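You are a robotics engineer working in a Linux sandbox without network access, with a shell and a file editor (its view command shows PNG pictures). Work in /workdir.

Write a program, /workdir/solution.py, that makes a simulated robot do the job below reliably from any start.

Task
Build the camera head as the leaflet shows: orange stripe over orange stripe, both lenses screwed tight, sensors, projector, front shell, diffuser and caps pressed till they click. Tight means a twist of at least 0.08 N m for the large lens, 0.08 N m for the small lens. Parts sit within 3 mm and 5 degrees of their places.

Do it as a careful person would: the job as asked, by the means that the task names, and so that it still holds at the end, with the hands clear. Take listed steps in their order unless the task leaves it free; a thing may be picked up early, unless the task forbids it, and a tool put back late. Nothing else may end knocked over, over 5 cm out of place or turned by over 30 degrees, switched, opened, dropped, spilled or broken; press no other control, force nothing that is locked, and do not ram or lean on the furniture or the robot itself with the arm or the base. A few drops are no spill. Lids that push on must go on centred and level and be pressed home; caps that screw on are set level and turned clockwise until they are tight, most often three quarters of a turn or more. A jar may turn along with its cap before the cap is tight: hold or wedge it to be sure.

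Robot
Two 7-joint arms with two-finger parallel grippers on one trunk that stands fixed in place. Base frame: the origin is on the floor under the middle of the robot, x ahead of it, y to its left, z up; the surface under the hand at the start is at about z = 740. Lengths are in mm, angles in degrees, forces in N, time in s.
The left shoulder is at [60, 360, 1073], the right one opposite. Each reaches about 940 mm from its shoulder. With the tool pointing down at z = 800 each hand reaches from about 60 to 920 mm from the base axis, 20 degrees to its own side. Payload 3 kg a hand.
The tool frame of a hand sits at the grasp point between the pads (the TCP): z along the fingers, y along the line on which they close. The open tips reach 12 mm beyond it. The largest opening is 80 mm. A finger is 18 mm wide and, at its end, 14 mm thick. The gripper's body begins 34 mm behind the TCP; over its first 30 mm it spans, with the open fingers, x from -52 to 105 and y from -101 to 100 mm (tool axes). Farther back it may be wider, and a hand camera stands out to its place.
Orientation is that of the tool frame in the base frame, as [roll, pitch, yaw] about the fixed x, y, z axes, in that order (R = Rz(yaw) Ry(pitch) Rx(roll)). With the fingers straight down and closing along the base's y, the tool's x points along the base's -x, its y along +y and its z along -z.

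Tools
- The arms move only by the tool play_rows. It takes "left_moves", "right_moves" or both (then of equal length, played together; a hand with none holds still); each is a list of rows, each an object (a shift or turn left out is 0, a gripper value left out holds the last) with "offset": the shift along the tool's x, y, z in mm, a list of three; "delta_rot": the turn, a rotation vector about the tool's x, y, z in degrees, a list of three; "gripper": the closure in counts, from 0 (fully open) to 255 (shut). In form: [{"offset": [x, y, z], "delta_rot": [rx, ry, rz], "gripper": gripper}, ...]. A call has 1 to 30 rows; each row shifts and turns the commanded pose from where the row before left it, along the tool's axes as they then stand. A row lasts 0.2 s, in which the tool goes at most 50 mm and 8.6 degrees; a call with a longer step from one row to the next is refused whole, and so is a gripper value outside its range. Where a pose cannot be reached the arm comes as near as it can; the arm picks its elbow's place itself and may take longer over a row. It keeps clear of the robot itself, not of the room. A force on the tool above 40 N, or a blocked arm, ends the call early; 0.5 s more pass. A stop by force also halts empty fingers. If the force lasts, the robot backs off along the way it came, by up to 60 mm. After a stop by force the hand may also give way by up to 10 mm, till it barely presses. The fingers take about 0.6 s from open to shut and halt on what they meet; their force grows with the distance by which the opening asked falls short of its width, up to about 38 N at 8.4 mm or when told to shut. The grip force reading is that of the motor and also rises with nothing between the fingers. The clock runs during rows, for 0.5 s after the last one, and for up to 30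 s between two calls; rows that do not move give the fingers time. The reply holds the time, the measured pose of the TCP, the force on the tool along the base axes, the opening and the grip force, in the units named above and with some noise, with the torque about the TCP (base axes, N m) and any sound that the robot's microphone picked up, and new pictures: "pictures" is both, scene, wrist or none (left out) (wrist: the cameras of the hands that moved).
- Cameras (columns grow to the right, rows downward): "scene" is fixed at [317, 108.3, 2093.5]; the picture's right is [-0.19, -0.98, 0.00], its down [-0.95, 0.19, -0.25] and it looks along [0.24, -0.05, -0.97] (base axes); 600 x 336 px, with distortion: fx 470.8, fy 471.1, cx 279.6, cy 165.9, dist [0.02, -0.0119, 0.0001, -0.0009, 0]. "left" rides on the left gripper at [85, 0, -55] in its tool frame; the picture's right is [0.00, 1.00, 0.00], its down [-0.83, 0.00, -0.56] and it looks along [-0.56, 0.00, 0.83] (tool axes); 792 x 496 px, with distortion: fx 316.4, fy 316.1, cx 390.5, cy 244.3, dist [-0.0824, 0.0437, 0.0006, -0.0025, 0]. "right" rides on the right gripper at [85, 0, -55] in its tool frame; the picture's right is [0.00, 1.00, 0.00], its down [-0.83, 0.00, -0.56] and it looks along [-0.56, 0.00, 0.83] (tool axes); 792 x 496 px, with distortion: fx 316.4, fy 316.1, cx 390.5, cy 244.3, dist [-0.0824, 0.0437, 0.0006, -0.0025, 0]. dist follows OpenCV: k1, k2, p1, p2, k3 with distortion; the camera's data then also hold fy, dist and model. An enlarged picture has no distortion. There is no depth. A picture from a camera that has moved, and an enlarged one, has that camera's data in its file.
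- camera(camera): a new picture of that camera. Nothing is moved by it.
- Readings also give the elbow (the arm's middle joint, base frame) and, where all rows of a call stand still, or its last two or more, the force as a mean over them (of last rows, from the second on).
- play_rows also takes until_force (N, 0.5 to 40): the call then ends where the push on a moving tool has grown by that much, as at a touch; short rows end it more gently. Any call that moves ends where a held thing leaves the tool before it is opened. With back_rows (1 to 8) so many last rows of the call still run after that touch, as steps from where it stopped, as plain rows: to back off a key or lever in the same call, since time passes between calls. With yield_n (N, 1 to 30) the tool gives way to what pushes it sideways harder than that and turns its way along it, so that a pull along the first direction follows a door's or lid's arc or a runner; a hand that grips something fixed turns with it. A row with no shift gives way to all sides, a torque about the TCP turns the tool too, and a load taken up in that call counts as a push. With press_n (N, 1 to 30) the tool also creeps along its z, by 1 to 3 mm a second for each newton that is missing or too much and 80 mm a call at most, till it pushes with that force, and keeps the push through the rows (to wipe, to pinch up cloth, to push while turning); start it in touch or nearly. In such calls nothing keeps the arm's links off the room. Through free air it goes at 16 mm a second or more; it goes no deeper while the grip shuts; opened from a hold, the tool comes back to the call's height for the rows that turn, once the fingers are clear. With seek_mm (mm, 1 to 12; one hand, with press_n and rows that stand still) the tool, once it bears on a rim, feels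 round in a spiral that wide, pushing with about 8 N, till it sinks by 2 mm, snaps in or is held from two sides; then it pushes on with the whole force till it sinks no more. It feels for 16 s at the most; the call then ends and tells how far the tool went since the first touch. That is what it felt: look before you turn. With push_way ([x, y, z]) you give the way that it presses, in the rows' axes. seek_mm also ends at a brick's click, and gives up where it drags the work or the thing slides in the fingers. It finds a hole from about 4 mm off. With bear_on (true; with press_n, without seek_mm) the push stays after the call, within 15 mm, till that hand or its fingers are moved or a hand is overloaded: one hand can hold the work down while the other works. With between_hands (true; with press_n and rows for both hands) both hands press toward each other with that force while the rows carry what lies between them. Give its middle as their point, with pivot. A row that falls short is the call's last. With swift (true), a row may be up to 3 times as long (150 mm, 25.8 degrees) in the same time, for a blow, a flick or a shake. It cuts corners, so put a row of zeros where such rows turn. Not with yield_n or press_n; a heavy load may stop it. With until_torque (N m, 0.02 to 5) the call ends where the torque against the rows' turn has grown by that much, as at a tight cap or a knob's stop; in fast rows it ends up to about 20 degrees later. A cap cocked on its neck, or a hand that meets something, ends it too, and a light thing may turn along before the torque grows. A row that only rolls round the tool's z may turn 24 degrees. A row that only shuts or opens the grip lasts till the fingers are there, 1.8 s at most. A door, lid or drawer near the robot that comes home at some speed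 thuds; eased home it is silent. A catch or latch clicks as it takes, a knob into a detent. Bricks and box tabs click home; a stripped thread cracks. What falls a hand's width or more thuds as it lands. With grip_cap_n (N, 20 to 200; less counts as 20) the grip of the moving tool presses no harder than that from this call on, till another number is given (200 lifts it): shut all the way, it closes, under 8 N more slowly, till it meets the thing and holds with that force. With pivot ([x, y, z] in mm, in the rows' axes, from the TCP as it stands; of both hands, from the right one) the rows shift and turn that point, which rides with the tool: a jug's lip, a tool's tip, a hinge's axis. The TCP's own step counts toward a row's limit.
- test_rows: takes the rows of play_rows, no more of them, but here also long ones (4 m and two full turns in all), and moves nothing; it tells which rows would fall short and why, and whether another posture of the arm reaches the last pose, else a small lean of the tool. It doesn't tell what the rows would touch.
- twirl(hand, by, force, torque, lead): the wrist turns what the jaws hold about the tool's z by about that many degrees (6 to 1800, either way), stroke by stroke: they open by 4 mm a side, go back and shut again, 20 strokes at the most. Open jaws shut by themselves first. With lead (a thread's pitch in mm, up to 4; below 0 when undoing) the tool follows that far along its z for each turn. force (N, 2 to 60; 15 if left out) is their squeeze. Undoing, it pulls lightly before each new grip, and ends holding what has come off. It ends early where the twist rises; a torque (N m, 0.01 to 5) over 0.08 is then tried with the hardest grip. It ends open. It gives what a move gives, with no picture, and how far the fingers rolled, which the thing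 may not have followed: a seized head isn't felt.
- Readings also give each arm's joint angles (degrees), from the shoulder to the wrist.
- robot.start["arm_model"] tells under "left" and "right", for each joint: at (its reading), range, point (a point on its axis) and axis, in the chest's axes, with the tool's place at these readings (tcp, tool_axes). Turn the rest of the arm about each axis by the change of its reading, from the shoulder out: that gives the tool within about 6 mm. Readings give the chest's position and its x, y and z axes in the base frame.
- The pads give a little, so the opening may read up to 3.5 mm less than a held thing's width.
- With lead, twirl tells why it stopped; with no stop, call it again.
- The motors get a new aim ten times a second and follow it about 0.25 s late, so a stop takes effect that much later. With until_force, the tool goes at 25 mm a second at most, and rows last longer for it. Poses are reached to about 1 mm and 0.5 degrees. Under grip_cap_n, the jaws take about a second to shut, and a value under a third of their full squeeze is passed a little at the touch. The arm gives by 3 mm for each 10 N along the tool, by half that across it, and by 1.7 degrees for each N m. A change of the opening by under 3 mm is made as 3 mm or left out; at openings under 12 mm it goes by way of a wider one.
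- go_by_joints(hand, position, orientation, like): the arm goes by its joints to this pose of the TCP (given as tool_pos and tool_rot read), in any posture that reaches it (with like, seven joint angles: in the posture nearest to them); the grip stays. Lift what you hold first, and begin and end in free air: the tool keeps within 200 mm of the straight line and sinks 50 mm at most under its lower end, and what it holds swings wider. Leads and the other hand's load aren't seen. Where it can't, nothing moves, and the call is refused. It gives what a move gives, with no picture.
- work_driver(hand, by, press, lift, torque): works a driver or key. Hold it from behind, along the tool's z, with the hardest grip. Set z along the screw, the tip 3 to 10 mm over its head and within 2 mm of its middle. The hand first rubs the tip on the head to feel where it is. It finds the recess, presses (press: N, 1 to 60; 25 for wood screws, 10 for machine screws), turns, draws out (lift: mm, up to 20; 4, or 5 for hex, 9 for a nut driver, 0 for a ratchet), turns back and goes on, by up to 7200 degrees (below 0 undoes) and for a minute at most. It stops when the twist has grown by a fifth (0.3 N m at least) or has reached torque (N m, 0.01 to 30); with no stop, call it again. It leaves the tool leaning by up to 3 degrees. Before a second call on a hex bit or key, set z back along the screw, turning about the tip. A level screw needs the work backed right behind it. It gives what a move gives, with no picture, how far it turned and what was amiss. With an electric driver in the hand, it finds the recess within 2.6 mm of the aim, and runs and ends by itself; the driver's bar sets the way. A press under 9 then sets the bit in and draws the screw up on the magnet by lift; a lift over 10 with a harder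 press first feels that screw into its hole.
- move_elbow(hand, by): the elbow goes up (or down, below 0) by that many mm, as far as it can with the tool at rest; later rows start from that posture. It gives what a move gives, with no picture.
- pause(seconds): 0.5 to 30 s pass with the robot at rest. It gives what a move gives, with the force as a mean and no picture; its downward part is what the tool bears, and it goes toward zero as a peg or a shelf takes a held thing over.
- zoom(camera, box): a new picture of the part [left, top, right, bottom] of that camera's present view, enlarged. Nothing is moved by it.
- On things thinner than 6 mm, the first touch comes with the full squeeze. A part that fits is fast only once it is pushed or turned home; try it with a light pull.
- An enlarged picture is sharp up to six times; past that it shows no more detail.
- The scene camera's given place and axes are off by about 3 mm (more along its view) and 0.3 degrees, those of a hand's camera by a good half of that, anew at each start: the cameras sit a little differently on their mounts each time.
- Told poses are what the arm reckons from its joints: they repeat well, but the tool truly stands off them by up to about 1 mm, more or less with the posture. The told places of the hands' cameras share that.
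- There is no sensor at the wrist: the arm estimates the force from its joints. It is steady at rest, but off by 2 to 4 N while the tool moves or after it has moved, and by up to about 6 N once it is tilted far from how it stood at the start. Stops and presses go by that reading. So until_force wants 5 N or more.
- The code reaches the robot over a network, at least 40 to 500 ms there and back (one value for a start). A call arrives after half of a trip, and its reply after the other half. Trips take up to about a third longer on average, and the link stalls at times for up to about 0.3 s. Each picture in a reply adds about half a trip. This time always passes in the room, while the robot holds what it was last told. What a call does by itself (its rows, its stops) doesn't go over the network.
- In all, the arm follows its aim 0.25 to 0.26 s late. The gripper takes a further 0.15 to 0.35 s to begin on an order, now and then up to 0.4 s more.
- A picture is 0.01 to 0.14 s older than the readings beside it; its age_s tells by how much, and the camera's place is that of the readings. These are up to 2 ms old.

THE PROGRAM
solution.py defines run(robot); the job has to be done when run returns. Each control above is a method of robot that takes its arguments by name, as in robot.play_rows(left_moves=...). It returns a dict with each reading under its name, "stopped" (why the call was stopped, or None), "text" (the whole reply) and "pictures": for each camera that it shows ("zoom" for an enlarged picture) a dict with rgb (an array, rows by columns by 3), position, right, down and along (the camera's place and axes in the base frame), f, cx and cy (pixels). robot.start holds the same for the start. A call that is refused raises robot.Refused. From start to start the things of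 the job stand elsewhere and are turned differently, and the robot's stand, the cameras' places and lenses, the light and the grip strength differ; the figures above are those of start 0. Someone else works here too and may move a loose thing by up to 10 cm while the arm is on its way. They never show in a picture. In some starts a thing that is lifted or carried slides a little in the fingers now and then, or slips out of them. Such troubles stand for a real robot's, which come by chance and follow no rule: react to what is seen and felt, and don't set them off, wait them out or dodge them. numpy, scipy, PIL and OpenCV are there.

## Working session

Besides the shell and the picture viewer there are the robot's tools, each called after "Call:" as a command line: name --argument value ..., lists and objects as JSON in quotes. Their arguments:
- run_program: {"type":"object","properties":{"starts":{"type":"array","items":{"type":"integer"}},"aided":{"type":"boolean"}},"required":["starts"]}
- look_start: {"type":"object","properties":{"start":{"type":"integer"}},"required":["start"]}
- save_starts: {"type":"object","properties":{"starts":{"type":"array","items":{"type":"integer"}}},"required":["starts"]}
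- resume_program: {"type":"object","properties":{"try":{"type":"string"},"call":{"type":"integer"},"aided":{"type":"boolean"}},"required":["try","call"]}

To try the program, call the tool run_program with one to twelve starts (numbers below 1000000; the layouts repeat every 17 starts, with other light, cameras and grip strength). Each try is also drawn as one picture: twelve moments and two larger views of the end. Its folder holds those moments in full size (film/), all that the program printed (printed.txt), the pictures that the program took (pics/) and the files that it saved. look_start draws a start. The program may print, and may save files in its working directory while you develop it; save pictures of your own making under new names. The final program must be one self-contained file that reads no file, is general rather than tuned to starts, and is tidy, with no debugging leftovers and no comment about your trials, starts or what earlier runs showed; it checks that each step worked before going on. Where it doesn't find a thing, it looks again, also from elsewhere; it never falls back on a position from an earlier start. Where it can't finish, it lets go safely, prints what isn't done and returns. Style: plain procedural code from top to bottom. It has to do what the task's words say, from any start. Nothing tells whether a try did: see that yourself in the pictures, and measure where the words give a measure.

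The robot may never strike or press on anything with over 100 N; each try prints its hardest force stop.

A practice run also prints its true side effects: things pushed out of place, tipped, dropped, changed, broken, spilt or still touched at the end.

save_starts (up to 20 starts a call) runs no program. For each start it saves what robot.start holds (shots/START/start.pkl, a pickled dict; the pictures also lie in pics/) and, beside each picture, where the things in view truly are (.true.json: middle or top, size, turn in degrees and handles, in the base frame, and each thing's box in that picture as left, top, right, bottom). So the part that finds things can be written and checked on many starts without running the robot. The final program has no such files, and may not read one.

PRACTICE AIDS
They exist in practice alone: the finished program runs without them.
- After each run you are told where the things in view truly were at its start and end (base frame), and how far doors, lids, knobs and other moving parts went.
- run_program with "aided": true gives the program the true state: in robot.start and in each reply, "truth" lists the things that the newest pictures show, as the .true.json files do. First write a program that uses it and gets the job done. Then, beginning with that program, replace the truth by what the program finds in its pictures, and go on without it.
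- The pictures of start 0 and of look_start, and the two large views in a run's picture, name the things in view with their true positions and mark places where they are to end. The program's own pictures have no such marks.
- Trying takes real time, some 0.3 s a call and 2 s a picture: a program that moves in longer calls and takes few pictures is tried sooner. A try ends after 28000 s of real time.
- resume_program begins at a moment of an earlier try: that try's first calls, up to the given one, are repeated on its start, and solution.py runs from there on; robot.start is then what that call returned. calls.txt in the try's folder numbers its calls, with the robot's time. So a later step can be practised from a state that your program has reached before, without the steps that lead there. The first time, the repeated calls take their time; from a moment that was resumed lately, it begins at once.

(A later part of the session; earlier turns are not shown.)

```bash
cd /workdir; ls; wc -l src/*; cat build.sh; cat x_flip2.py
```

```text
__pycache__
an.py
bs.py
build.sh
build_drop.sh
cams.py
core.py
d0.py
d1.py
d2.py
d3.py
d4.py
d5.py
d6.py
dev.py
drops.py
e1.py
e2.py
e3.py
e4.py
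e5.py
e6.py
e7.py
ed.py
eg.py
eg2.py
f1.py
f2.py
f3.py
g1.py
g2.py
head.py
k.py
k2.py
k3.py
k4.py
k5.py
k6.py
kh.py
lastpics.py
layouts.pkl
lib0.py
m1.py
m2.py
m3.py
m4.py
mont.py
o1.txt
o2.txt
off.py
p1.py
p2.py
parts0.py
pics
pl.py
ps.py
ps1.txt
r.py
reg.py
reg2.py
regs.py
res.sh
rg3.py
runs
shots
solution.py
src
src_old
src_v1
src_v2
src_v3
src_v4
src_v5
st.py
start0
sv.py
sv2.py
sv3.py
sv4.py
sw.py
sw2.py
sw3.py
t141.py
t166.py
t167.py
t184.py
t_cal.py
tab.py
tab.txt
tc.py
tc2.py
tri.py
x_bump.py
x_cling.py
x_common.py
x_fit.py
x_flip.py
x_flip2.py
x_hand.py
x_resume.py
x_settle.py
x_survey.py
x_tight.py
zt.py
   79 src/a_geometry.py
  307 src/b_models.py
  165 src/c_fit.py
  249 src/c_see.py
   95 src/c_sweep.py
  258 src/d_motion.py
  171 src/e_find.py
  212 src/e_plan.py
  490 src/f_task.py
   35 src/y_drop.py
   21 src/z_log.py
 2082 total
cd /workdir; cat src/a_*.py src/b_*.py src/c_fit.py src/c_see.py src/c_sweep.py src/d_*.py src/e_find.py src/e_plan.py src/f_*.py src/z_log.py > solution.py; python3 -m py_compile solution.py && python3 -m pyflakes solution.py 2>/dev/null | head


def flip(name):
    global next_plan
    real_plan, done = next_plan, 0
    def pretend(name, T, points):
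        P = turned_about_middle(name, T, 180 * X)
        if upright(P):
            return (0,)
        return lifting_plan(name, T, [(c, inv(T) @ P @ G) for c, G in turning_grips(name, P)], points)
    next_plan = pretend
    S['step'] = name
    for _ in range(8):
        if name in S['lost'] and not find_again(name):
            break
        T = S['at'][name]
        if T[2, 2] < -0.7:
            break
        cost, hand, G = pretend(name, T, obstacles(name))
        log('FLIP', name, round(cost, 1), hand, T)
        if cost > 100:
            move_aside(name)
        elif take(hand, name, G):
            set_down(hand, turn_up=True)
    next_plan = real_plan


def put_in(hand, name, G):
    log('UPRIGHT', name)
    set_down(hand)
    return True


def run(robot):
    set_up(robot)
    find(list(PARTS), least=6)
    for name in ('circuit board', 'front shell'):
        flip(name)
        log('FLIPPED', name, S['at'][name], S['at'][name][2, 2])
        S['lost'].add(name)
        S['failed'] = []
        S['set down'] = set()
        print(name, build_in(name))
    for hand in HANDS:
        park(hand)
```

```bash
cd /workdir; cat src/a_geometry.py src/b_models.py
```

```text
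"""Builds the camera head: finds the parts with the hand cameras, then fits them in the leaflet's order.

Poses are 4 x 4 matrices, lengths mm, angles degrees. A part's frame lies under its middle, z up.
"""
import itertools

import cv2
import numpy as np
from scipy.optimize import linear_sum_assignment
from scipy.spatial import KDTree
from scipy.spatial.transform import Rotation

TABLE = 740.0

# ---------------------------------------------------------------- poses

X, Y, Z = np.eye(3)
inv = np.linalg.inv
norm = np.linalg.norm


def frame(p=(0, 0, 0), yaw=0.0, pitch=0.0):
    T = np.eye(4)
    T[:3, :3] = Rotation.from_euler('yz', [pitch, yaw], degrees=True).as_matrix()
    T[:3, 3] = p
    return T


def twist(d):
    """The pose for a shift d[:3] and a rotation vector d[3:]."""
    T = np.eye(4)
    T[:3, :3] = Rotation.from_rotvec(np.radians(d[3:])).as_matrix()
    T[:3, 3] = d[:3]
    return T


def untwist(T):
    return np.r_[T[:3, 3], np.degrees(Rotation.from_matrix(T[:3, :3]).as_rotvec())]


def apply(T, points):
    return np.asarray(points, float) @ T[:3, :3].T + T[:3, 3]


def unit(v):
    return v / np.maximum(norm(v, axis=-1, keepdims=True), 1e-9)


def wrap(angle, period=360.0):
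    return (angle + period / 2) % period - period / 2


def yaw_of(T):
    """The turn about the vertical, read from the y axis, which stays level when a pose is pitched."""
    return np.degrees(np.arctan2(-T[0, 1], T[1, 1]))


def lean_of(T):
    return np.degrees(np.arccos(np.clip(T[2, 2], -1, 1)))


def raised(T, dz):
    return frame((0, 0, dz)) @ T


def at_height(T, z):
    return raised(T, z - T[2, 3])


def tool_pose(p, yaw=0.0, tilt=0.0):
    """Fingers down; at yaw 0 the camera is on the robot's side, and a positive tilt lifts it."""
    return frame(p, yaw, 180 + tilt)


def tilt_of(T):
    level = inv(frame(yaw=yaw_of(T))) @ T
    return np.degrees(np.arctan2(-level[0, 2], -level[2, 2]))


# ---------------------------------------------------------------- shapes of the parts


def line(p, q, n1, n2, r=0.0, n=10):
    """Samples of an edge between two faces with the normals n1 and n2, rounded by r."""
    p, q = np.array(p, float), np.array(q, float)
    s = np.linspace(0.08, 0.92, n)[:, None]
    one = np.ones((n, 1))
    return np.hstack([p + s * (q - p) - r * (n1 + n2), one * unit(q - p), one * n1, one * n2, one * r])


def rect(hx, hy, z, face=1, side=1, r=0.0, at=(0, 0), n=(10, 10)):
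    """A level rectangle on a top (face 1) or bottom (-1): a block's rim (side 1), a pocket's (-1) or a mark (0)."""
    x, y = at
    up = face * Z
    out = []
    for s in (-1, 1):
        out.append(line((x - hx, y + s * hy, z), (x + hx, y + s * hy, z), s * side * Y if side else up, up, r, n[0]))
        out.append(line((x + s * hx, y - hy, z), (x + s * hx, y + hy, z), s * side * X if side else up, up, r, n[1]))
    return np.vstack(out)


def posts(hx, hy, z0, z1, r=0.0, at=(0, 0), n=6):
    x, y = at
    return np.vstack([line((x + a * hx, y + b * hy, z0), (x + a * hx, y + b * hy, z1), a * X, b * Y, r, n)
                      for a in (-1, 1) for b in (-1, 1)])


def cuboid(hx, hy, z0, z1, r=0.0, n=(12, 12)):
    return np.vstack([rect(hx, hy, z1, r=r, n=n), rect(hx, hy, z0, -1, r=r, n=n), posts(hx, hy, z0, z1, r, n=8)])


def ring(radius, z, face=1, side=1, r=0.0, at=(0, 0), n=40):
    a = np.linspace(0, 2 * np.pi, n, endpoint=False)
    out = np.stack([np.cos(a), np.sin(a), 0 * a], 1)
    up = np.ones((n, 1)) * face * Z
    n1 = side * out if side else up
    return np.hstack([np.r_[at, z] + radius * out - r * (n1 + up), np.cross(Z, out), n1, up, np.full((n, 1), r)])


def box(hx, hy, z0, z1, at=(0, 0)):
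    return [at[0], at[1], hx, hy, z0, z1, 0]


def drum(radius, z0, z1, at=(0, 0)):
    return [at[0], at[1], radius, radius, z0, z1, 1]


def shape(solids, edges):
    return {'solids': np.array(solids, float), 'edges': np.vstack(edges)}


def moved(model, T):
    """The model shifted, and turned by a half turn or not at all."""
    solids, edges = model['solids'].copy(), model['edges'].copy()
    solids[:, :2] = solids[:, :2] @ T[:2, :2].T + T[:2, 3]
    solids[:, 4:6] += T[2, 3]
    edges[:, :12] = (edges[:, :12].reshape(-1, 3) @ T[:3, :3].T).reshape(-1, 12)
    edges[:, :3] += T[:3, 3]
    return {'solids': solids, 'edges': edges}


def squeezed(model, share):
    """The model made narrower along its y, as rubber is in a grip."""
    solids, edges = model['solids'].copy(), model['edges'].copy()
    solids[:, [1, 3]] *= share
    edges[:, 1] *= share
    return {'solids': solids, 'edges': edges}


def back_shell():
    solids = [box(85.7, 24.7, 0, 2.9)]
    edges = [rect(69.5, 26.8, 13.3, n=(24, 10)), rect(69.5, 26.8, 0, -1, n=(24, 1)), posts(69.5, 26.8, 0, 13.3, n=4),
             rect(63.5, 20.45, 19.6, side=-1, n=(24, 10)), rect(15.7, 13.7, 7, side=-1),
             rect(85.7, 24.7, 2.9, r=0.9, n=(60, 12)), rect(85.7, 24.7, 0, -1, r=0.9, n=(60, 12))]
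    for s in (-1, 1):
        solids += [box(69.5, 3.2, 0, 13.3, (0, s * 23.6)), box(9.4, 26.8, 0, 13.3, (s * 60.1, 0)),
                   box(65.1, 1, 0, 19.6, (0, s * 21.45)), box(1, 22.05, 0, 19.6, (s * 64.5, 0)),
                   box(6.5, 20.5, 0, 15, (s * 57.2, 0)), drum(2.5, 16, 25, (s * 57, -10)),
                   box(1.5, 10, 3, 12.3, (s * 74.9, 0))]
        edges += [line((s * 50.7, -20, 15), (s * 50.7, 20, 15), -s * X, Z), ring(1.5, 26.7, side=0, at=(s * 57, -10), n=10)]
    return shape(solids, edges)


def circuit_board():
    solids = [box(62.5, 18, 0, 7.9)]
    edges = [rect(62.5, 18, 7.9, n=(30, 12)), rect(62.5, 18, 0, -1, n=(24, 12))]
    edges += [ring(3, z, face, -1, at=(x, -10), n=12) for x in (-57, 57) for z, face in ((7.9, 1), (0, -1))]
    for x, hx, hy in ((-38, 9, 3), (0, 4, 6), (38, 7, 4.5)):
        solids.append(box(hx, hy, 7.9, 14, (x, 0)))
        edges += [rect(hx, hy, 7.9, -1, at=(x, 0), n=(6, 6)), posts(hx, hy, 7.9, 14, at=(x, 0), n=3),
                  rect(hx - 1, hy - 1, 15, at=(x, 0), n=(5, 5))]
    return shape(solids, edges)


def front_shell():
    solids = [box(69.6, 26.9, 0, 36.3)] + [box(1.5, 10, 0, 29, (x, 0)) for x in (-74.9, 74.9)]
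    edges = [rect(69.6, 26.9, 36.3, n=(30, 14)), rect(69.5, 26.8, 0, -1, r=0.6, n=(24, 12)), posts(69.5, 26.8, 0, 34, 0.6),
             rect(2.6, 26.8, 36.3, side=0, at=(-59.5, 0), n=(1, 10))]
    edges += [ring(r, 36.3, side=-1, at=(x, 0), n=24) for x, r in ((-38, 9.55), (0, 6.2), (38, 7.55))]
    edges.append(rect(66.6, 23.9, 0, -1, -1, n=(24, 12)))
    for s in (-1, 1):
        edges += [posts(1.5, 10, 0, 28, at=(s * 74.9, 0), n=8), rect(1.5, 10, 0, -1, at=(s * 74.9, 0), n=(1, 5)),
                  line((-69, s * 26.8, 31.8), (69, s * 26.8, 31.8), s * Y, s * Y, n=16)]
    return shape(solids, edges)


def end_bumper():
    """A block with a T-slot all along its face toward -x."""
    top = 43.7
    body = cuboid(7.75, 25, 0, top, 0.6, (7, 22))
    solids, edges = [box(4.42, 25, 0, top, (3.33, 0))], [body[(body[:, 0] > 0) | (np.abs(body[:, 1]) > 6)]]
    for s in (-1, 1):
        solids += [box(3.33, 7.25, 0, top, (-4.42, s * 17.75)), box(1.33, 2.45, 0, top, (-6.42, s * 8.05))]
        edges.append(line((-7.75, s * 5.6, 0), (-7.75, s * 5.6, top), -X, -s * Y, 0.6))
        for z, up in ((0, -Z), (top, Z)):
            edges += [line((-1.1, 0, z), (-1.1, s * 10.5, z), -X, up, 0.5, 5),
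                      line((-5.1, s * 10.5, z), (-1.1, s * 10.5, z), -s * Y, up, 0.5, 4),
                      line((-5.1, s * 10.5, z), (-5.1, s * 5.6, z), X, up, 0.5, 4),
                      line((-7.75, s * 5.6, z), (-5.1, s * 5.6, z), -s * Y, up, 0.5, 3)]
    return shape(solids, edges)


def lens(radius, top, thread):
    knurl = np.vstack([ring(radius - 0.2, z, n=30) for z in (9, top - 9)])
    knurl[:, 9:12] = knurl[:, 6:9]
    return shape([drum(radius, 6.3, top - 1), drum(thread, 0, 6.3)],
                 [ring(radius, top + 0.2, r=1.3), ring(radius, 6.3, -1, r=0.6), ring(radius - 2.55, top + 0.2, side=-1),
                  ring(thread, 0, -1, r=0.8, n=30), ring(thread, 6.3, -1, n=30), knurl])


def lens_cap(radius):
    return shape([drum(radius - 0.05, 0.7, 11.5)],
                 [ring(radius - 0.7, 12.3, n=56), ring(radius - 0.3, 0.3, -1, n=56), ring(radius - 2.7, 0, -1, -1, n=56)])


def finger_pads(gap):
    """The edges of the two pads that the hand's own camera sees, in the tool frame."""
    edges = []
    for s in (-1, 1):
        g = gap / 2
        edges += [line((-8.75, s * (g + 1.5), -6), (-8.75, s * (g + 7.6), -6), -X, -Z, n=14),
                  line((8.75, s * (g + 1.5), 9.07), (8.75, s * (g + 11.3), 9.07), X, Z, n=14),
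                  line((-8.75, s * (g + 8.15), -6), (8.75, s * (g + 8.15), -6), -Z, -Z, n=14),
                  line((8.75, s * (g + 9.33), -6), (8.75, s * (g + 9.33), 9.07), X, X, n=14),
                  line((8.75, s * (g + 1.5), -6), (8.75, s * (g + 8.15), -6), X, -Z, n=6)]
    return shape([box(1, 1, -200, -199)], edges)


def hand_solids(gap):
    """Fingers and palm in the tool frame, as far as they hide things from the hand's camera."""
    solids = [box(21, 101, -100, -34)]
    for s in (-1, 1):
        g = gap / 2
        solids += [box(9, 7, -6, 12, (0, s * (g + 7.3))), box(10, 6, -16, -6, (0, s * (g + 13.5))),
                   box(10.5, 7, -25, -16, (0, s * (g + 17))), box(10.5, 6, -34, -25, (0, s * (g + 21)))]
    return np.array(solids, float)


SENSOR = shape([box(12, 12, 0, 15), drum(7.5, 15, 18)], [cuboid(12, 12, 0, 15.1, 1.1), ring(7.5, 18.1), ring(7.5, 15.1, -1)])
BLOCK = shape([box(15, 13, 1, 11)], [rect(15, 13, 11), rect(15, 13, 1.2, -1), posts(15, 13, 1, 11), rect(14, 12, 12.1, side=0)])
DIFFUSER = shape([drum(8.95, 4.4, 14), drum(5.55, 0, 4.4)],
                 [ring(8.95, 14.3), ring(8.95, 4.4, -1), ring(8, 15.2, side=0), ring(5.55, 0, -1, r=0.9, n=24)])


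def outline(solids):
    """Corner points that span the solids."""
    points = []
    for x, y, hx, hy, z0, z1, is_round in solids:
        a = np.radians(np.arange(0, 360, 22.5) if is_round else np.arange(45, 360, 90))
        xy = np.stack([hx * np.cos(a), hy * np.sin(a)], 1) * (1 if is_round else np.sqrt(2)) + (x, y)
        points += [np.c_[xy, np.full(len(xy), z)] for z in (z0, z1)]
    return np.vstack(points)


def filled(solids):
    """Points all through the solids, some 6 mm apart."""
    points = []
    for x, y, hx, hy, z0, z1, is_round in solids:
        axes = [np.linspace(a, b, int((b - a) / 7) + 2) for a, b in ((-hx, hx), (-hy, hy), (z0, z1))]
        grid = np.array(list(itertools.product(*axes)))
        if is_round:
            grid[:, :2] *= hx / np.maximum(norm(grid[:, :2], axis=1, keepdims=True), hx)
        points.append(grid + (x, y, 0))
    return np.vstack(points)


def part(model, colour, size, turn, grip, base=None, seat=(0, 0, 0), rim=0.0, entered=0.0, clicks=False, mark=None):
    """size: length, width, height; turn: the least turn that leaves its looks the same (0: round); grip: x and z of
    where the TCP takes it; base: the part that takes it up; seat: x, z and yaw of its place in the back shell;
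    rim: how far above its seat it strikes that part if it is out of line; entered: below what height it has surely
    gone in; mark: the colour and the place of what tells its ends apart."""
    return {'model': model, 'colour': colour, 'size': size, 'turn': turn, 'grip': grip, 'base': base, 'rim': rim,
            'seat': frame((seat[0], 0, seat[1]), seat[2]), 'entered': entered, 'clicks': clicks, 'mark': mark,
            'long': size[0] > 100}


BACK_STRIPE = 'orange', box(6, 28, 2, 14, (-57, 0))
FRONT_STRIPE = 'orange', box(4, 27, 36, 36.3, (-59.5, 0))
CONNECTOR = 'purple', box(9, 3, 8, 15, (-38, 0))
SLOT = 'dark', box(1.5, 9, 43.6, 43.7, (-3.1, 0))

PARTS = {
    'back shell': part(back_shell(), 'grey', (172, 54, 27), 360, (0, 16), mark=BACK_STRIPE),
    'heat block': part(BLOCK, 'orange', (30, 26, 12), 180, (0, 17), 'back shell', (0, 3.5, 0), 3.5, 1.8),
    'circuit board': part(circuit_board(), 'blue', (125, 36, 15), 360, (0, 14.5), 'back shell', (0, 16.1, 0), 11, 4.8, mark=CONNECTOR),
    'depth sensor': part(SENSOR, 'purple', (24, 24, 18), 90, (0, 17), 'circuit board', (-38, 24.1, 0), 6, 2.9, True),
    'dot projector': part(SENSOR, 'red', (24, 24, 18), 90, (0, 17), 'circuit board', (0, 24.1, 0), 6, 2.9, True),
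    'colour sensor': part(SENSOR, 'yellow', (24, 24, 18), 90, (0, 17), 'circuit board', (38, 24.1, 0), 6, 2.9, True),
    'front shell': part(front_shell(), 'grey', (153, 54, 36), 360, (0, 27), 'back shell', (0, 13.7, 0), 7, 3.2, True, FRONT_STRIPE),
    'first bumper': part(end_bumper(), 'blue', (16, 50, 44), 360, (2.7, 37), 'front shell', (-78, 3, 180), 41, 33, mark=SLOT),
    'second bumper': part(end_bumper(), 'blue', (16, 50, 44), 360, (2.7, 37), 'front shell', (78, 3, 0), 41, 33, mark=SLOT),
    'small lens': part(lens(12, 30, 7), 'silver', (24, 24, 30), 0, (0, 23), 'front shell', (38, 44, 0), 6, 5),
    'large lens': part(lens(14.97, 36, 9), 'black', (30, 30, 36), 0, (0, 27), 'front shell', (-38, 44, 0), 6, 5),
    'diffuser': part(DIFFUSER, 'red', (18, 18, 15), 0, (0, 18), 'front shell', (0, 46, 0), 4.4, 2.7, True),
    'large cap': part(lens_cap(18), 'black', (36, 36, 12), 0, (0, 14), 'large lens', (-38, 74, 0), 6, 3.2, True),
    'small cap': part(lens_cap(15), 'black', (30, 30, 12), 0, (0, 14), 'small lens', (38, 68, 0), 6, 3.2, True),
}
BASE = 'back shell'

# What the program knows as it goes; run() sets it up.
S = {}


def model_of(name):
    """The part's shape; the back shell's is that of all that has been built on it."""
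    if name != BASE:
        return PARTS[name]['model']
    models = [moved(PARTS[n]['model'], PARTS[n]['seat']) for n in S['fitted']]
    return shape(np.vstack([m['solids'] for m in models]), [m['edges'] for m in models])


def solids_of(name):
    return model_of(name)['solids']


def seat_of(name, turn=0):
    return S['at'][BASE] @ PARTS[name]['seat'] @ frame(yaw=turn)


def middle_of(name, T):
    return apply(T, (0, 0, PARTS[name]['size'][2] / 2))


def turned_about_middle(name, T, turn):
    middle = middle_of(name, frame())
    return T @ twist(np.r_[middle, turn]) @ frame(-middle)


def upright(T):
    return T[2, 2] > 0.7


def lying(T):
    return abs(T[2, 2]) < 0.7


def nearest_face(name, direction):
    """The normal of the part's face, or of its round side, that is nearest to this direction in its own frame."""
    if PARTS[name]['turn'] == 0 and abs(direction[2]) < 0.707:
        return unit(direction * (1, 1, 0))
    return np.sign(direction) * np.eye(3)[np.abs(direction).argmax()]


def squared(name, T, direction):
    """The pose T turned about the part's middle till its nearest face looks in this direction."""
    local = direction @ T[:3, :3]
    axis = np.cross(nearest_face(name, local), local)
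    return turned_about_middle(name, T, unit(axis) * np.degrees(np.arcsin(norm(axis))))


def skew(name, T, direction):
    """By how many degrees the part's nearest face misses this direction."""
    return norm(untwist(inv(T) @ squared(name, T, direction))[3:])


def thickness(name, direction):
    return PARTS[name]['size'][np.abs(nearest_face(name, direction)).argmax()]


def resting(name, T):
    """The part turned about as at T and resting on the level z = 0, with its middle over the origin."""
    T = squared(name, T, Z)
    return frame(thickness(name, T[2, :3]) / 2 * Z - middle_of(name, T)) @ T


def settled(name, T):
    """The measured pose T made level if it nearly is, and put on the table if it is near it."""
    if T[2, 2] < -0.7 and ('bumper' in name or name == 'heat block'):  # these are the same both ways up
        T = turned_about_middle(name, T, 180 * X)
    if skew(name, T, Z) > 5:
        return T
    on_table = frame((*middle_of(name, T)[:2], TABLE)) @ resting(name, T)
    return on_table if middle_of(name, T)[2] < middle_of(name, on_table)[2] + 2.8 else squared(name, T, Z)


def is_level(name, T):
    return skew(name, T, Z) < 1


def on_table(name, T):
    return is_level(name, T) and middle_of(name, T)[2] < TABLE + thickness(name, T[2, :3]) / 2 + 1.5


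def reversed_pose(name, T):
    """The pose with the same outline as T: end for end for a long part, top for bottom for a round or square one."""
    return turned_about_middle(name, T, 180 * (Z if PARTS[name]['turn'] > 90 else X))
```

```bash
cd /workdir; cat src/d_motion.py src/e_find.py
```

```text
# ---------------------------------------------------------------- the arms and the room that they have

HANDS = ('left', 'right')
SIDE = {'left': 1, 'right': -1}
PARK = {hand: tool_pose((380, 440 * SIDE[hand], TABLE + 230)) for hand in HANDS}
MOUNT = frame((85, 0, -55), 0, -np.degrees(np.arctan2(85, 125))) @ frame(yaw=90)
# Palm, camera with its stalk, the box opposite, and the wrist, in the tool frame.
BODY = np.array([box(22, 101, -70, -34), box(30, 104, -110, -70), box(13, 14, -88, -51, (87, 0)), box(6, 14, -80, -57, (105, 0)),
                 box(25, 5, -104, -72, (52, 0)), box(14, 17, -86, -47, (-39, 0)), box(40, 42, -148, -105, (-32, 48)),
                 box(48, 48, -260, -105)], float)
BODY_CORNERS = outline(BODY)
GIVE = 0.3  # mm per N along the tool


def other(hand):
    return 'right' if hand == 'left' else 'left'


def reading(hand, key):
    return S['reply'][f'{hand}_{key}']


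def measured(hand):
    T = frame(reading(hand, 'tool_pos'))
    T[:3, :3] = Rotation.from_euler('xyz', reading(hand, 'tool_rot'), degrees=True).as_matrix()
    return T


def bearing(hand, T):
    d = T[:3, 3] - S['shoulder'][hand]
    return np.degrees(np.arctan2(d[1], d[0]))


def wrist_turn(hand, T):
    """The tool's yaw against the arm's bearing, counted from the middle of the last joint's range."""
    return wrap(yaw_of(T) - bearing(hand, T) + 45 * SIDE[hand])


def wrist_of(hand, T):
    """The way from the shoulder to the wrist at this pose of the tool."""
    axis = T[:3, 2]
    d = T[:3, 3] - 207 * axis - S['shoulder'][hand]
    return d - 88 * unit(d - axis * (d @ axis))


def stretch(hand, T):
    """How far the wrist is from the shoulder; the straight arm spans 719 mm."""
    return norm(wrist_of(hand, T))


def wrist_bend(hand, T):
    """How far the tool is bent in from the line of the forearm, and how far to the side, with the elbow up."""
    d = wrist_of(hand, T)
    at_wrist = np.arccos(min((d @ d + 393 ** 2 - 327 ** 2) / (2 * 393 * norm(d)), 1))
    forearm = 78 + np.degrees(np.arcsin(unit(d)[2]) - at_wrist)
    outward, sideways, up = T[:3, 2] @ frame(yaw=np.degrees(np.arctan2(d[1], d[0])))[:3, :3]
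    return forearm - np.degrees(np.arctan2(outward, -up)), abs(np.degrees(np.arcsin(sideways)))


def in_reach(hand, T, spare=0.0):
    """Whether the hand can take this pose, with the other one parked."""
    return (260 < stretch(hand, T) < 708 - spare and abs(wrist_turn(hand, T)) < 156 - spare
            and norm((T - PARK[other(hand)])[:2, 3]) > 270)


def drawn_in(hand, T, distance):
    return frame(-distance * frame(yaw=bearing(hand, T))[:3, 0]) @ T


def obstacles(*but):
    """Points in all that stands on the table."""
    but += S['held'][:1] if S['held'] else ()
    return np.vstack([S['leaflet']] + [apply(T, filled(solids_of(name))) for name, T in S['at'].items() if name not in but])


def distance(points, solids, T):
    """The least distance of the points from the solids at the pose T, up to 40 mm."""
    points = apply(inv(T), points)
    middle = np.c_[solids[:, :2], solids[:, 4:6].mean(1)]
    half = np.c_[solids[:, 2:4], np.ptp(solids[:, 4:6], axis=1) / 2]
    points = points[((points > (middle - half).min(0) - 40) & (points < (middle + half).max(0) + 40)).all(1)]
    return norm(np.maximum(np.abs(points[:, None] - middle) - half, 0), axis=2).min(initial=40)


def room(T, gap, points):
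    """How far the hand stays from the points, and its body from the table."""
    above_table = apply(T, BODY_CORNERS)[:, 2].min() - TABLE
    return min(distance(points, hand_solids(gap)[1:], T), distance(points, BODY, T), above_table)


# ---------------------------------------------------------------- moving


def counts(gap):
    return int(np.clip(round(255 * (1 - gap / 80)), 0, 255))


def play(hand, rows, **options):
    """Plays the rows; tells whether they ran to their end."""
    for i in range(0, len(rows), 30):
        S['reply'] = S['robot'].play_rows(**{f'{hand}_moves': rows[i:i + 30]}, **options)
        S['clicked'] |= 'snap' in S['reply']['text'] or 'click' in S['reply']['text']
        if S['reply']['stopped']:
            log('stopped', S['reply']['stopped'], quiet='until_force' in options and 'changed by as much' in S['reply']['stopped'])
            S['aim'][hand] = measured(hand)
            return False
    return True


def set_gap(hand, gap, most_squeeze=200):
    for _ in range(2):
        if play(hand, [{'gripper': counts(gap)}], grip_cap_n=most_squeeze):
            return


def between(hand, a, b, step):
    """Poses from a to b on a straight line, turning the way that the wrist allows; b alone if the two are the same."""
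    turn = wrist_turn(hand, b) + bearing(hand, b) - wrist_turn(hand, a) - bearing(hand, a)
    rest = untwist(inv(frame(yaw=turn) @ a) @ b)[3:]
    n = int(max(1, np.ceil(norm(b[:3, 3] - a[:3, 3]) / step), np.ceil((abs(turn) + norm(rest)) / 8.4)))
    poses = []
    for s in np.arange(1, n + 1) / n:
        T = frame(yaw=s * turn) @ a @ twist(np.r_[0, 0, 0, s * rest])
        T[:3, 3] = a[:3, 3] + s * (b[:3, 3] - a[:3, 3])
        poses.append(T)
    return poses


def path(hand, stops, step):
    return [stops[0]] + [T for a, b in zip(stops, stops[1:]) for T in between(hand, a, b, step)]


def move(hand, *targets, step=40.0, **options):
    """Goes through the targets in straight lines; tells whether nothing stopped it."""
    poses = path(hand, [S['aim'][hand], *targets], step)
    steps = [untwist(inv(a) @ b) for a, b in zip(poses, poses[1:])]
    S['aim'][hand] = poses[-1]
    return play(hand, [{'offset': d[:3].tolist(), 'delta_rot': d[3:].tolist()} for d in steps], **options)


def go(hand, *targets, step=40.0):
    """A move through free air that comes to rest at each target; tells whether it got there.

    Rows count from the pose that was last commanded, which readings show only with some scatter; so the aim is
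    drawn a part of the way toward the reading, and all the way if the hand ends wide of it."""
    for _ in range(2):
        if not move(hand, *[T for T in targets for _ in range(2)], step=step):
            return False
        error = untwist(inv(targets[-1]) @ measured(hand))
        wide = max(norm(error[:3]), 2 * norm(error[3:]))
        S['aim'][hand] = targets[-1] @ twist(error * (1 if wide > 1.8 else 0.3))
        if wide <= 1.8:
            return True
        log('wide', hand, error.round(1), round(stretch(hand, targets[-1])), round(wrist_turn(hand, targets[-1])), targets[-1], reading(hand, 'joint angles'), S['reply']['text'][-300:].split('\n')[-1], quiet=wide < 4)
        targets = targets[-1:]
    return wide < 4


def lower(hand, T, step, force=8):
    """Goes straight down to T, or till it touches something; gives how far above T it ends."""
    if not move(hand, T, step=step, until_force=force) and 'measured one' not in S['reply']['stopped']:
        S['aim'][hand] = at_height(T, measured(hand)[2, 3])
    return measured(hand)[2, 3] - T[2, 3]


def route(hand, goal):
    """Stops on a way to the goal, up, across and down, that keeps the hand and its load clear and within reach."""
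    start, points, gap = S['aim'][hand], obstacles(), reading(hand, 'finger_gap')
    load = (solids_of(S['held'][0]), S['held'][1]) if S['held'] else None
    lowest = max(start[2, 3], goal[2, 3])
    if norm(start[:2, 3] - goal[:2, 3]) > 100:
        lowest = max(lowest, TABLE + 55 + (norm(load[1][:3, 3]) if load else 70))
    best = None
    for z, pull in itertools.product(lowest + np.arange(0, 240, 15), (0, 120)):
        a, b = at_height(start, z), at_height(goal, z)
        stops = [a, *[drawn_in(hand, T, pull) for T in (a, b) if pull and T[0, 3] > 600], b]
        poses = path(hand, stops, 20)
        clear = min(min(room(T, gap, points), distance(points, load[0], T @ load[1]) if load else 40) for T in poses)
        merit = min(clear, 12) - max(0, max(stretch(hand, T) for T in poses) - 712)
        if best is None or merit > best[0] + 1:
            best = merit, stops
        if merit >= 12:
            break
    log('route', round(best[0], 1), quiet=best[0] > 6)
    stops = [start, *best[1], goal]
    return [b for a, b in zip(stops, stops[1:]) if norm(untwist(inv(a) @ b)) > 1] or [goal]


def travel(hand, goal):
    """Clears the other hand out of the way, then goes to the goal; tells whether it got there."""
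    park(other(hand))
    S['parked'].discard(hand)
    return go(hand, *route(hand, goal), goal, step=30 if S['held'] else 45)


def elbow_astray(hand):
    return abs(reading(hand, 'joint angles')[2]) > 65


def park(hand):
    """Takes the hand to its own side, and brings the elbow back up if it has swung round."""
    if hand not in S['parked']:
        if go(hand, *route(hand, PARK[hand]), step=45) and elbow_astray(hand):
            log('ELBOW', hand, reading(hand, 'joint angles'))
            S['reply'] = S['robot'].go_by_joints(hand=hand, position=PARK[hand][:3, 3].tolist(), orientation=[180, 0, 180],
                                                 like=S['robot'].start[f'{hand}_joint angles'])
            S['aim'][hand] = measured(hand)
            log('now', reading(hand, 'joint angles'), measured(hand))
        S['parked'].add(hand)


# ---------------------------------------------------------------- the hand cameras


def white_balance(hand):
    """The gains that take the camera's colour cast out, from the table's green in its first picture."""
    pic = dict(S['robot'].start['pictures'][hand], T=measured(hand) @ MOUNT)
    uv = project(pic, [(x, y, TABLE) for x in range(340, 800, 10) for y in range(-480, 481, 10)]).astype(int)
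    uv = uv[((uv >= 0) & (uv < pic['rgb'].shape[1::-1])).all(1)]
    gains = TABLE_GREEN / np.median(pic['rgb'][uv[:, 1], uv[:, 0]], 0)
    return gains / gains[1]


def snap(hand, points=None):
    """A picture without distortion, enlarged on the points if some are given."""
    lens_data = S['robot'].start['pictures'][hand]
    size = np.array(lens_data['rgb'].shape[1::-1], float)
    low, high = np.zeros(2), size
    tool = measured(hand)
    if points is not None:
        uv = np.clip(project(dict(lens_data, T=tool @ S['mount'][hand]), points), 0, size)
        half = size * np.clip((np.ptp(uv, axis=0) / size).max() * 0.53, 1 / 12, 0.5)
        middle = np.clip((uv.max(0) + uv.min(0)) / 2, half, size - half)
        low, high = middle - half, middle + half
    picture = S['robot'].zoom(camera=hand, box=[int(v) for v in np.r_[low, high]])['pictures']['zoom']
    axes = np.stack([picture['right'], picture['down'], picture['along']], 1)
    tool[:3, :3] = Rotation.from_matrix(axes @ MOUNT[:3, :3].T).as_matrix()
    S['n'] = S.get('n', 0) + 1  # log
    rgb = (picture['rgb'] * S['balance'][hand]).astype(np.float32)
    return {'n': S['n'], 'hand': hand, 'rgb': rgb, 'tone': tone_of(rgb), 'f': picture['f'], 'cx': picture['cx'], 'cy': picture['cy'],
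            'T': tool @ S['mount'][hand], 'tool': tool, 'fingers': (hand_solids(reading(hand, 'finger_gap')), tool)}


def calibrate(hand):
    """Finds how the camera sits on its mount from where it sees the finger pads at two openings."""
    views = []
    for gap in (72, 14):
        set_gap(hand, gap)
        gap = reading(hand, 'finger_gap')
        pic = snap(hand, apply(measured(hand), outline([box(16, gap / 2 + 18, -8, 14)])))
        views.append((dict(pic, T=MOUNT), finger_pads(gap), []))
    guess = twist(search_edges(*views[0][:2], frame(), [], frame(), np.array([6.0, 6, 6, 0, 0, 0])))
    T, matched = fit(views, guess, np.zeros(6), (4, 4, 4, 0.15, 0.15, 0.15), guess @ frame(MOUNT[:3, 3]))
    S['mount'][hand] = inv(T) @ MOUNT
    log('calibrated', hand, round(matched, 2), (S['mount'][hand][:3, 3] - MOUNT[:3, 3]).round(2))
    return matched > 0.6


# ---------------------------------------------------------------- looking for the parts, and measuring them

VIEWPOINTS = [(690, 200), (550, 330), (400, 200), (690, -200), (550, -330), (400, -200),
              (560, -60), (700, -420), (330, -400), (300, 60), (700, 420), (330, 400), (740, 30)]


def look_down(x, y):
    """A wide picture of the table from about 300 mm above this place."""
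    hand = 'left' if y > 0 else 'right'
    T = tool_pose((x + 72, y, TABLE + 260), 0, 12)
    while stretch(hand, T) > 700:
        T = drawn_in(hand, T, 15)
    set_gap(hand, 0)
    travel(hand, T)
    return snap(hand)


def find(names, first=(), least=0):
    """Looks from more and more places till these parts are found; from the least number also for the leaflet."""
    known = [(solids_of(name), T) for name, T in S['at'].items() if name not in names and name not in S['lost']] + S['paper']
    seen, edge, found = [], [], {}
    for count, (x, y) in enumerate([*first, *VIEWPOINTS], 1):
        pic = look_down(x, y)
        log('look', x, y, keep=pic)
        if count <= least:
            edge += white_edge(pic)
            S['leaflet'], S['paper'] = leaflet_from(edge)
        for may_be in sightings(pic, names, known):
            name = max(may_be, key=lambda n: may_be[n][0])
            if all(distance(middle_of(name, may_be[name][1])[None], *thing) > 4 for thing in known):
                seen.append(may_be)
        found = identify(seen, names)
        if count >= least and all(name in found and found[name][0] > 0.72 - 0.03 * count for name in names):
            break
    for name, (score, T) in found.items():
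        S['at'][name] = T
        S['lost'].discard(name)
        log('found', name, round(score, 2), T, count)
    return len(found) == len(names) and (BASE not in names or check_stripe())


def close_views(corners, height):
    """Pictures of what lies within these corners from three sides, each with the TCP at this height over the table."""
    T = tool_pose((*corners[:, :2].mean(0), TABLE + height), 0, 12)
    hand = min(HANDS, key=lambda h: max(stretch(h, T), 660) + 15 * (h in S['parked']))
    set_gap(hand, 0)
    pics = []
    for shift in ((20, 55, 0), (70, 0, 0), (20, -55, 0)):
        look = frame(shift) @ T
        for _ in range(30):
            if stretch(hand, look) > 700 or room(look, 0, obstacles()) < 10:
                look = drawn_in(hand, look, 10)
        if travel(hand, look):
            pics.append(snap(hand, corners))
    return pics


def look_closely(name, place, reach=95):
    """Searches round this place for a part that may have come to rest on or against others; tells whether it is there.

    What is found in the wide pictures is measured again in enlarged ones."""
    T, hints = frame((*place, TABLE)), [seat_of(name, turn) for turn in (0, 90)]
    for solids, margin, height, least in (([box(reach, reach, 0, 50)], 0, 165, 0.42), (solids_of(name), 22, 135, 0.62)):
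        pics = close_views(around(solids, T, margin), height)
        if len(pics) < 2:
            return False
        if not margin and norm(S['at'][BASE][:2, 3] - place) < reach + 30:  # the part may have knocked it
            base, matched = fit_level([(pic, covers(pic, BASE)) for pic in pics], model_of(BASE), S['at'][BASE], 7, 5)
            log('base', round(matched, 2), base)
            S['at'][BASE] = base if matched > 0.55 else S['at'][BASE]
        views = [(pic, covers(pic, name)) for pic in pics]
        T, matched = search_pose(views, name, place, reach, views[0][1][1:], hints)
        for pic in pics:  # log
            log('close', name, round(matched, 2), middle_of(name, T).round(1), T, keep=pic)
        if matched < least:
            return False
        place, reach, hints = middle_of(name, T)[:2], 10, [T]
    S['at'][name] = settled(name, T)
    S['lost'].discard(name)
    return True


def find_again(name):
    """Looks for a part that is not where it was: close by, then all over the table, then on the two shells."""
    place = S['at'][name][:2, 3]
    near = [place + shift for shift in ((-70, 0), (-30, 130), (-30, -130))]
    if name == BASE:
        return find([name], near)
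    if look_closely(name, place):
        return True
    sighted = find([name], near)
    places = [middle_of(name, S['at'][name])[:2]] * sighted + [T[:2, 3] for n, T in S['at'].items() if 'shell' in n and n != name]
    S['lost'].add(name)
    if any(look_closely(name, place) for place in places) or sighted:
        S['lost'].discard(name)
    return name not in S['lost']


def around(solids, T, margin):
    """Corner points of a box that holds the solids with a margin."""
    corners, margins = outline(solids), np.array([margin, margin, margin / 3])
    return apply(T, list(itertools.product(*zip(corners.min(0) - margins, corners.max(0) + margins))))


def covers(pic, but):
    """All that may hide the named part in the picture."""
    poses = {name: T for name, T in S['at'].items() if name != BASE and name not in S['lost']}
    if but != BASE:
        poses.update({name: seat_of(name) for name in S['fitted']})
    if S['held'] and S['held'][0] != but:
        poses[S['held'][0]] = pic['tool'] @ S['held'][1]
    return [pic['fingers']] + [(PARTS[name]['model']['solids'], T) for name, T in poses.items() if name != but]


def inspect(hand, name, any_way=False):
    """Takes a close picture of a part and measures its place; gives the picture, or None if the part is not there.

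    With any_way it may also rest in another way than was thought."""
    T = S['at'][name]
    pic = snap(hand, around(solids_of(name), T, 12))
    hiding = covers(pic, name)
    best = recognise(pic, name, T, hiding, 8, 16 if lying(T) else 7, any_way)
    if any_way and best[1] < 0.8 and name != BASE:
        second = recognise_any_rest(pic, name, T, hiding)
        log('any rest', round(best[1], 2), round(second[1], 2), second[0])
        best = second if merit(pic, name, *second, hiding) > 1.1 * merit(pic, name, *best, hiding) else best
    log('inspect', name, round(best[1], 2), best[0], untwist(inv(T) @ best[0])[[0, 1, 5]].round(1), keep=pic)
    if best[1] < 0.55:
        S['lost'].add(name)
        return None
    S['at'][name] = best[0]
    return pic


def open_views(hand, T, shifts):
    """Those of the tool's poses, shifted level from T away from its camera and sideways, that it can take."""
    points, axes = obstacles(), frame(yaw=yaw_of(T))[:3, :2]
    poses = [frame(axes @ shift) @ T for shift in shifts]
    return [P for P in poses if in_reach(hand, P) and room(P, reading(hand, 'finger_gap'), points) > 8]


def check_stripe():
    """Looks at the back shell's long sides till its stripe shows, which tells its ends apart."""
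    for height, yaw, hand in itertools.product((110, 160), (90, -90), sorted(HANDS, key=lambda h: h in S['parked'])):
        T = S['at'][BASE] @ tool_pose((0, 0, height), yaw) @ frame((35, 0, 0))
        if in_reach(hand, T, 10) and room(T, 0, obstacles()) > 12:
            set_gap(hand, 0)
            pic = travel(hand, T) and inspect(hand, BASE, any_way=True)
            log('stripe', pic and round(mark_shows(pic, BASE, S['at'][BASE]), 3), keep=pic or None)
            if pic and mark_shows(pic, BASE, S['at'][BASE]) > 0.015:
                S['lost'].discard(BASE)
                return True
    return False


def seen_in_hand(hand):
    """The held part's pose in the tool frame as the camera sees it, or None.

    Between the pads it can slide downward and swing; it is taken to have gone far only if that fits clearly better."""
    name, held = S['held']
    pic = snap(hand, around(solids_of(name), measured(hand) @ held, 12))
    model = squeezed(model_of(name), 0.956) if 'bumper' in name else model_of(name)
    views, T = [(pic, model, covers(pic, name))], pic['tool'] @ S['seen']
    sideways = 12 * max(abs(pic['tool'][2, 0]), abs(S['grip'][2, 0]))
    near = fit(views, T, (0, 0, 1.5, 0, 1.5, 0), (0.3 + sideways / 6, 0.3, 2, 0.3, 2, 0.3), pic['tool'])
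    far = fit(views, T, (2 + sideways, 0, 13, 0, 9, 0), (1 + sideways, 0.3, 13, 0.3, 9, 0.3), pic['tool'])
    T, matched = far if near[1] < min(far[1] - 0.08, 0.84) else near
    log('in hand', round(near[1], 2), round(far[1], 2), untwist(inv(pic['tool']) @ T @ inv(held))[[0, 2, 4]].round(2), keep=pic)
    return inv(pic['tool']) @ T if matched > 0.55 else None
```

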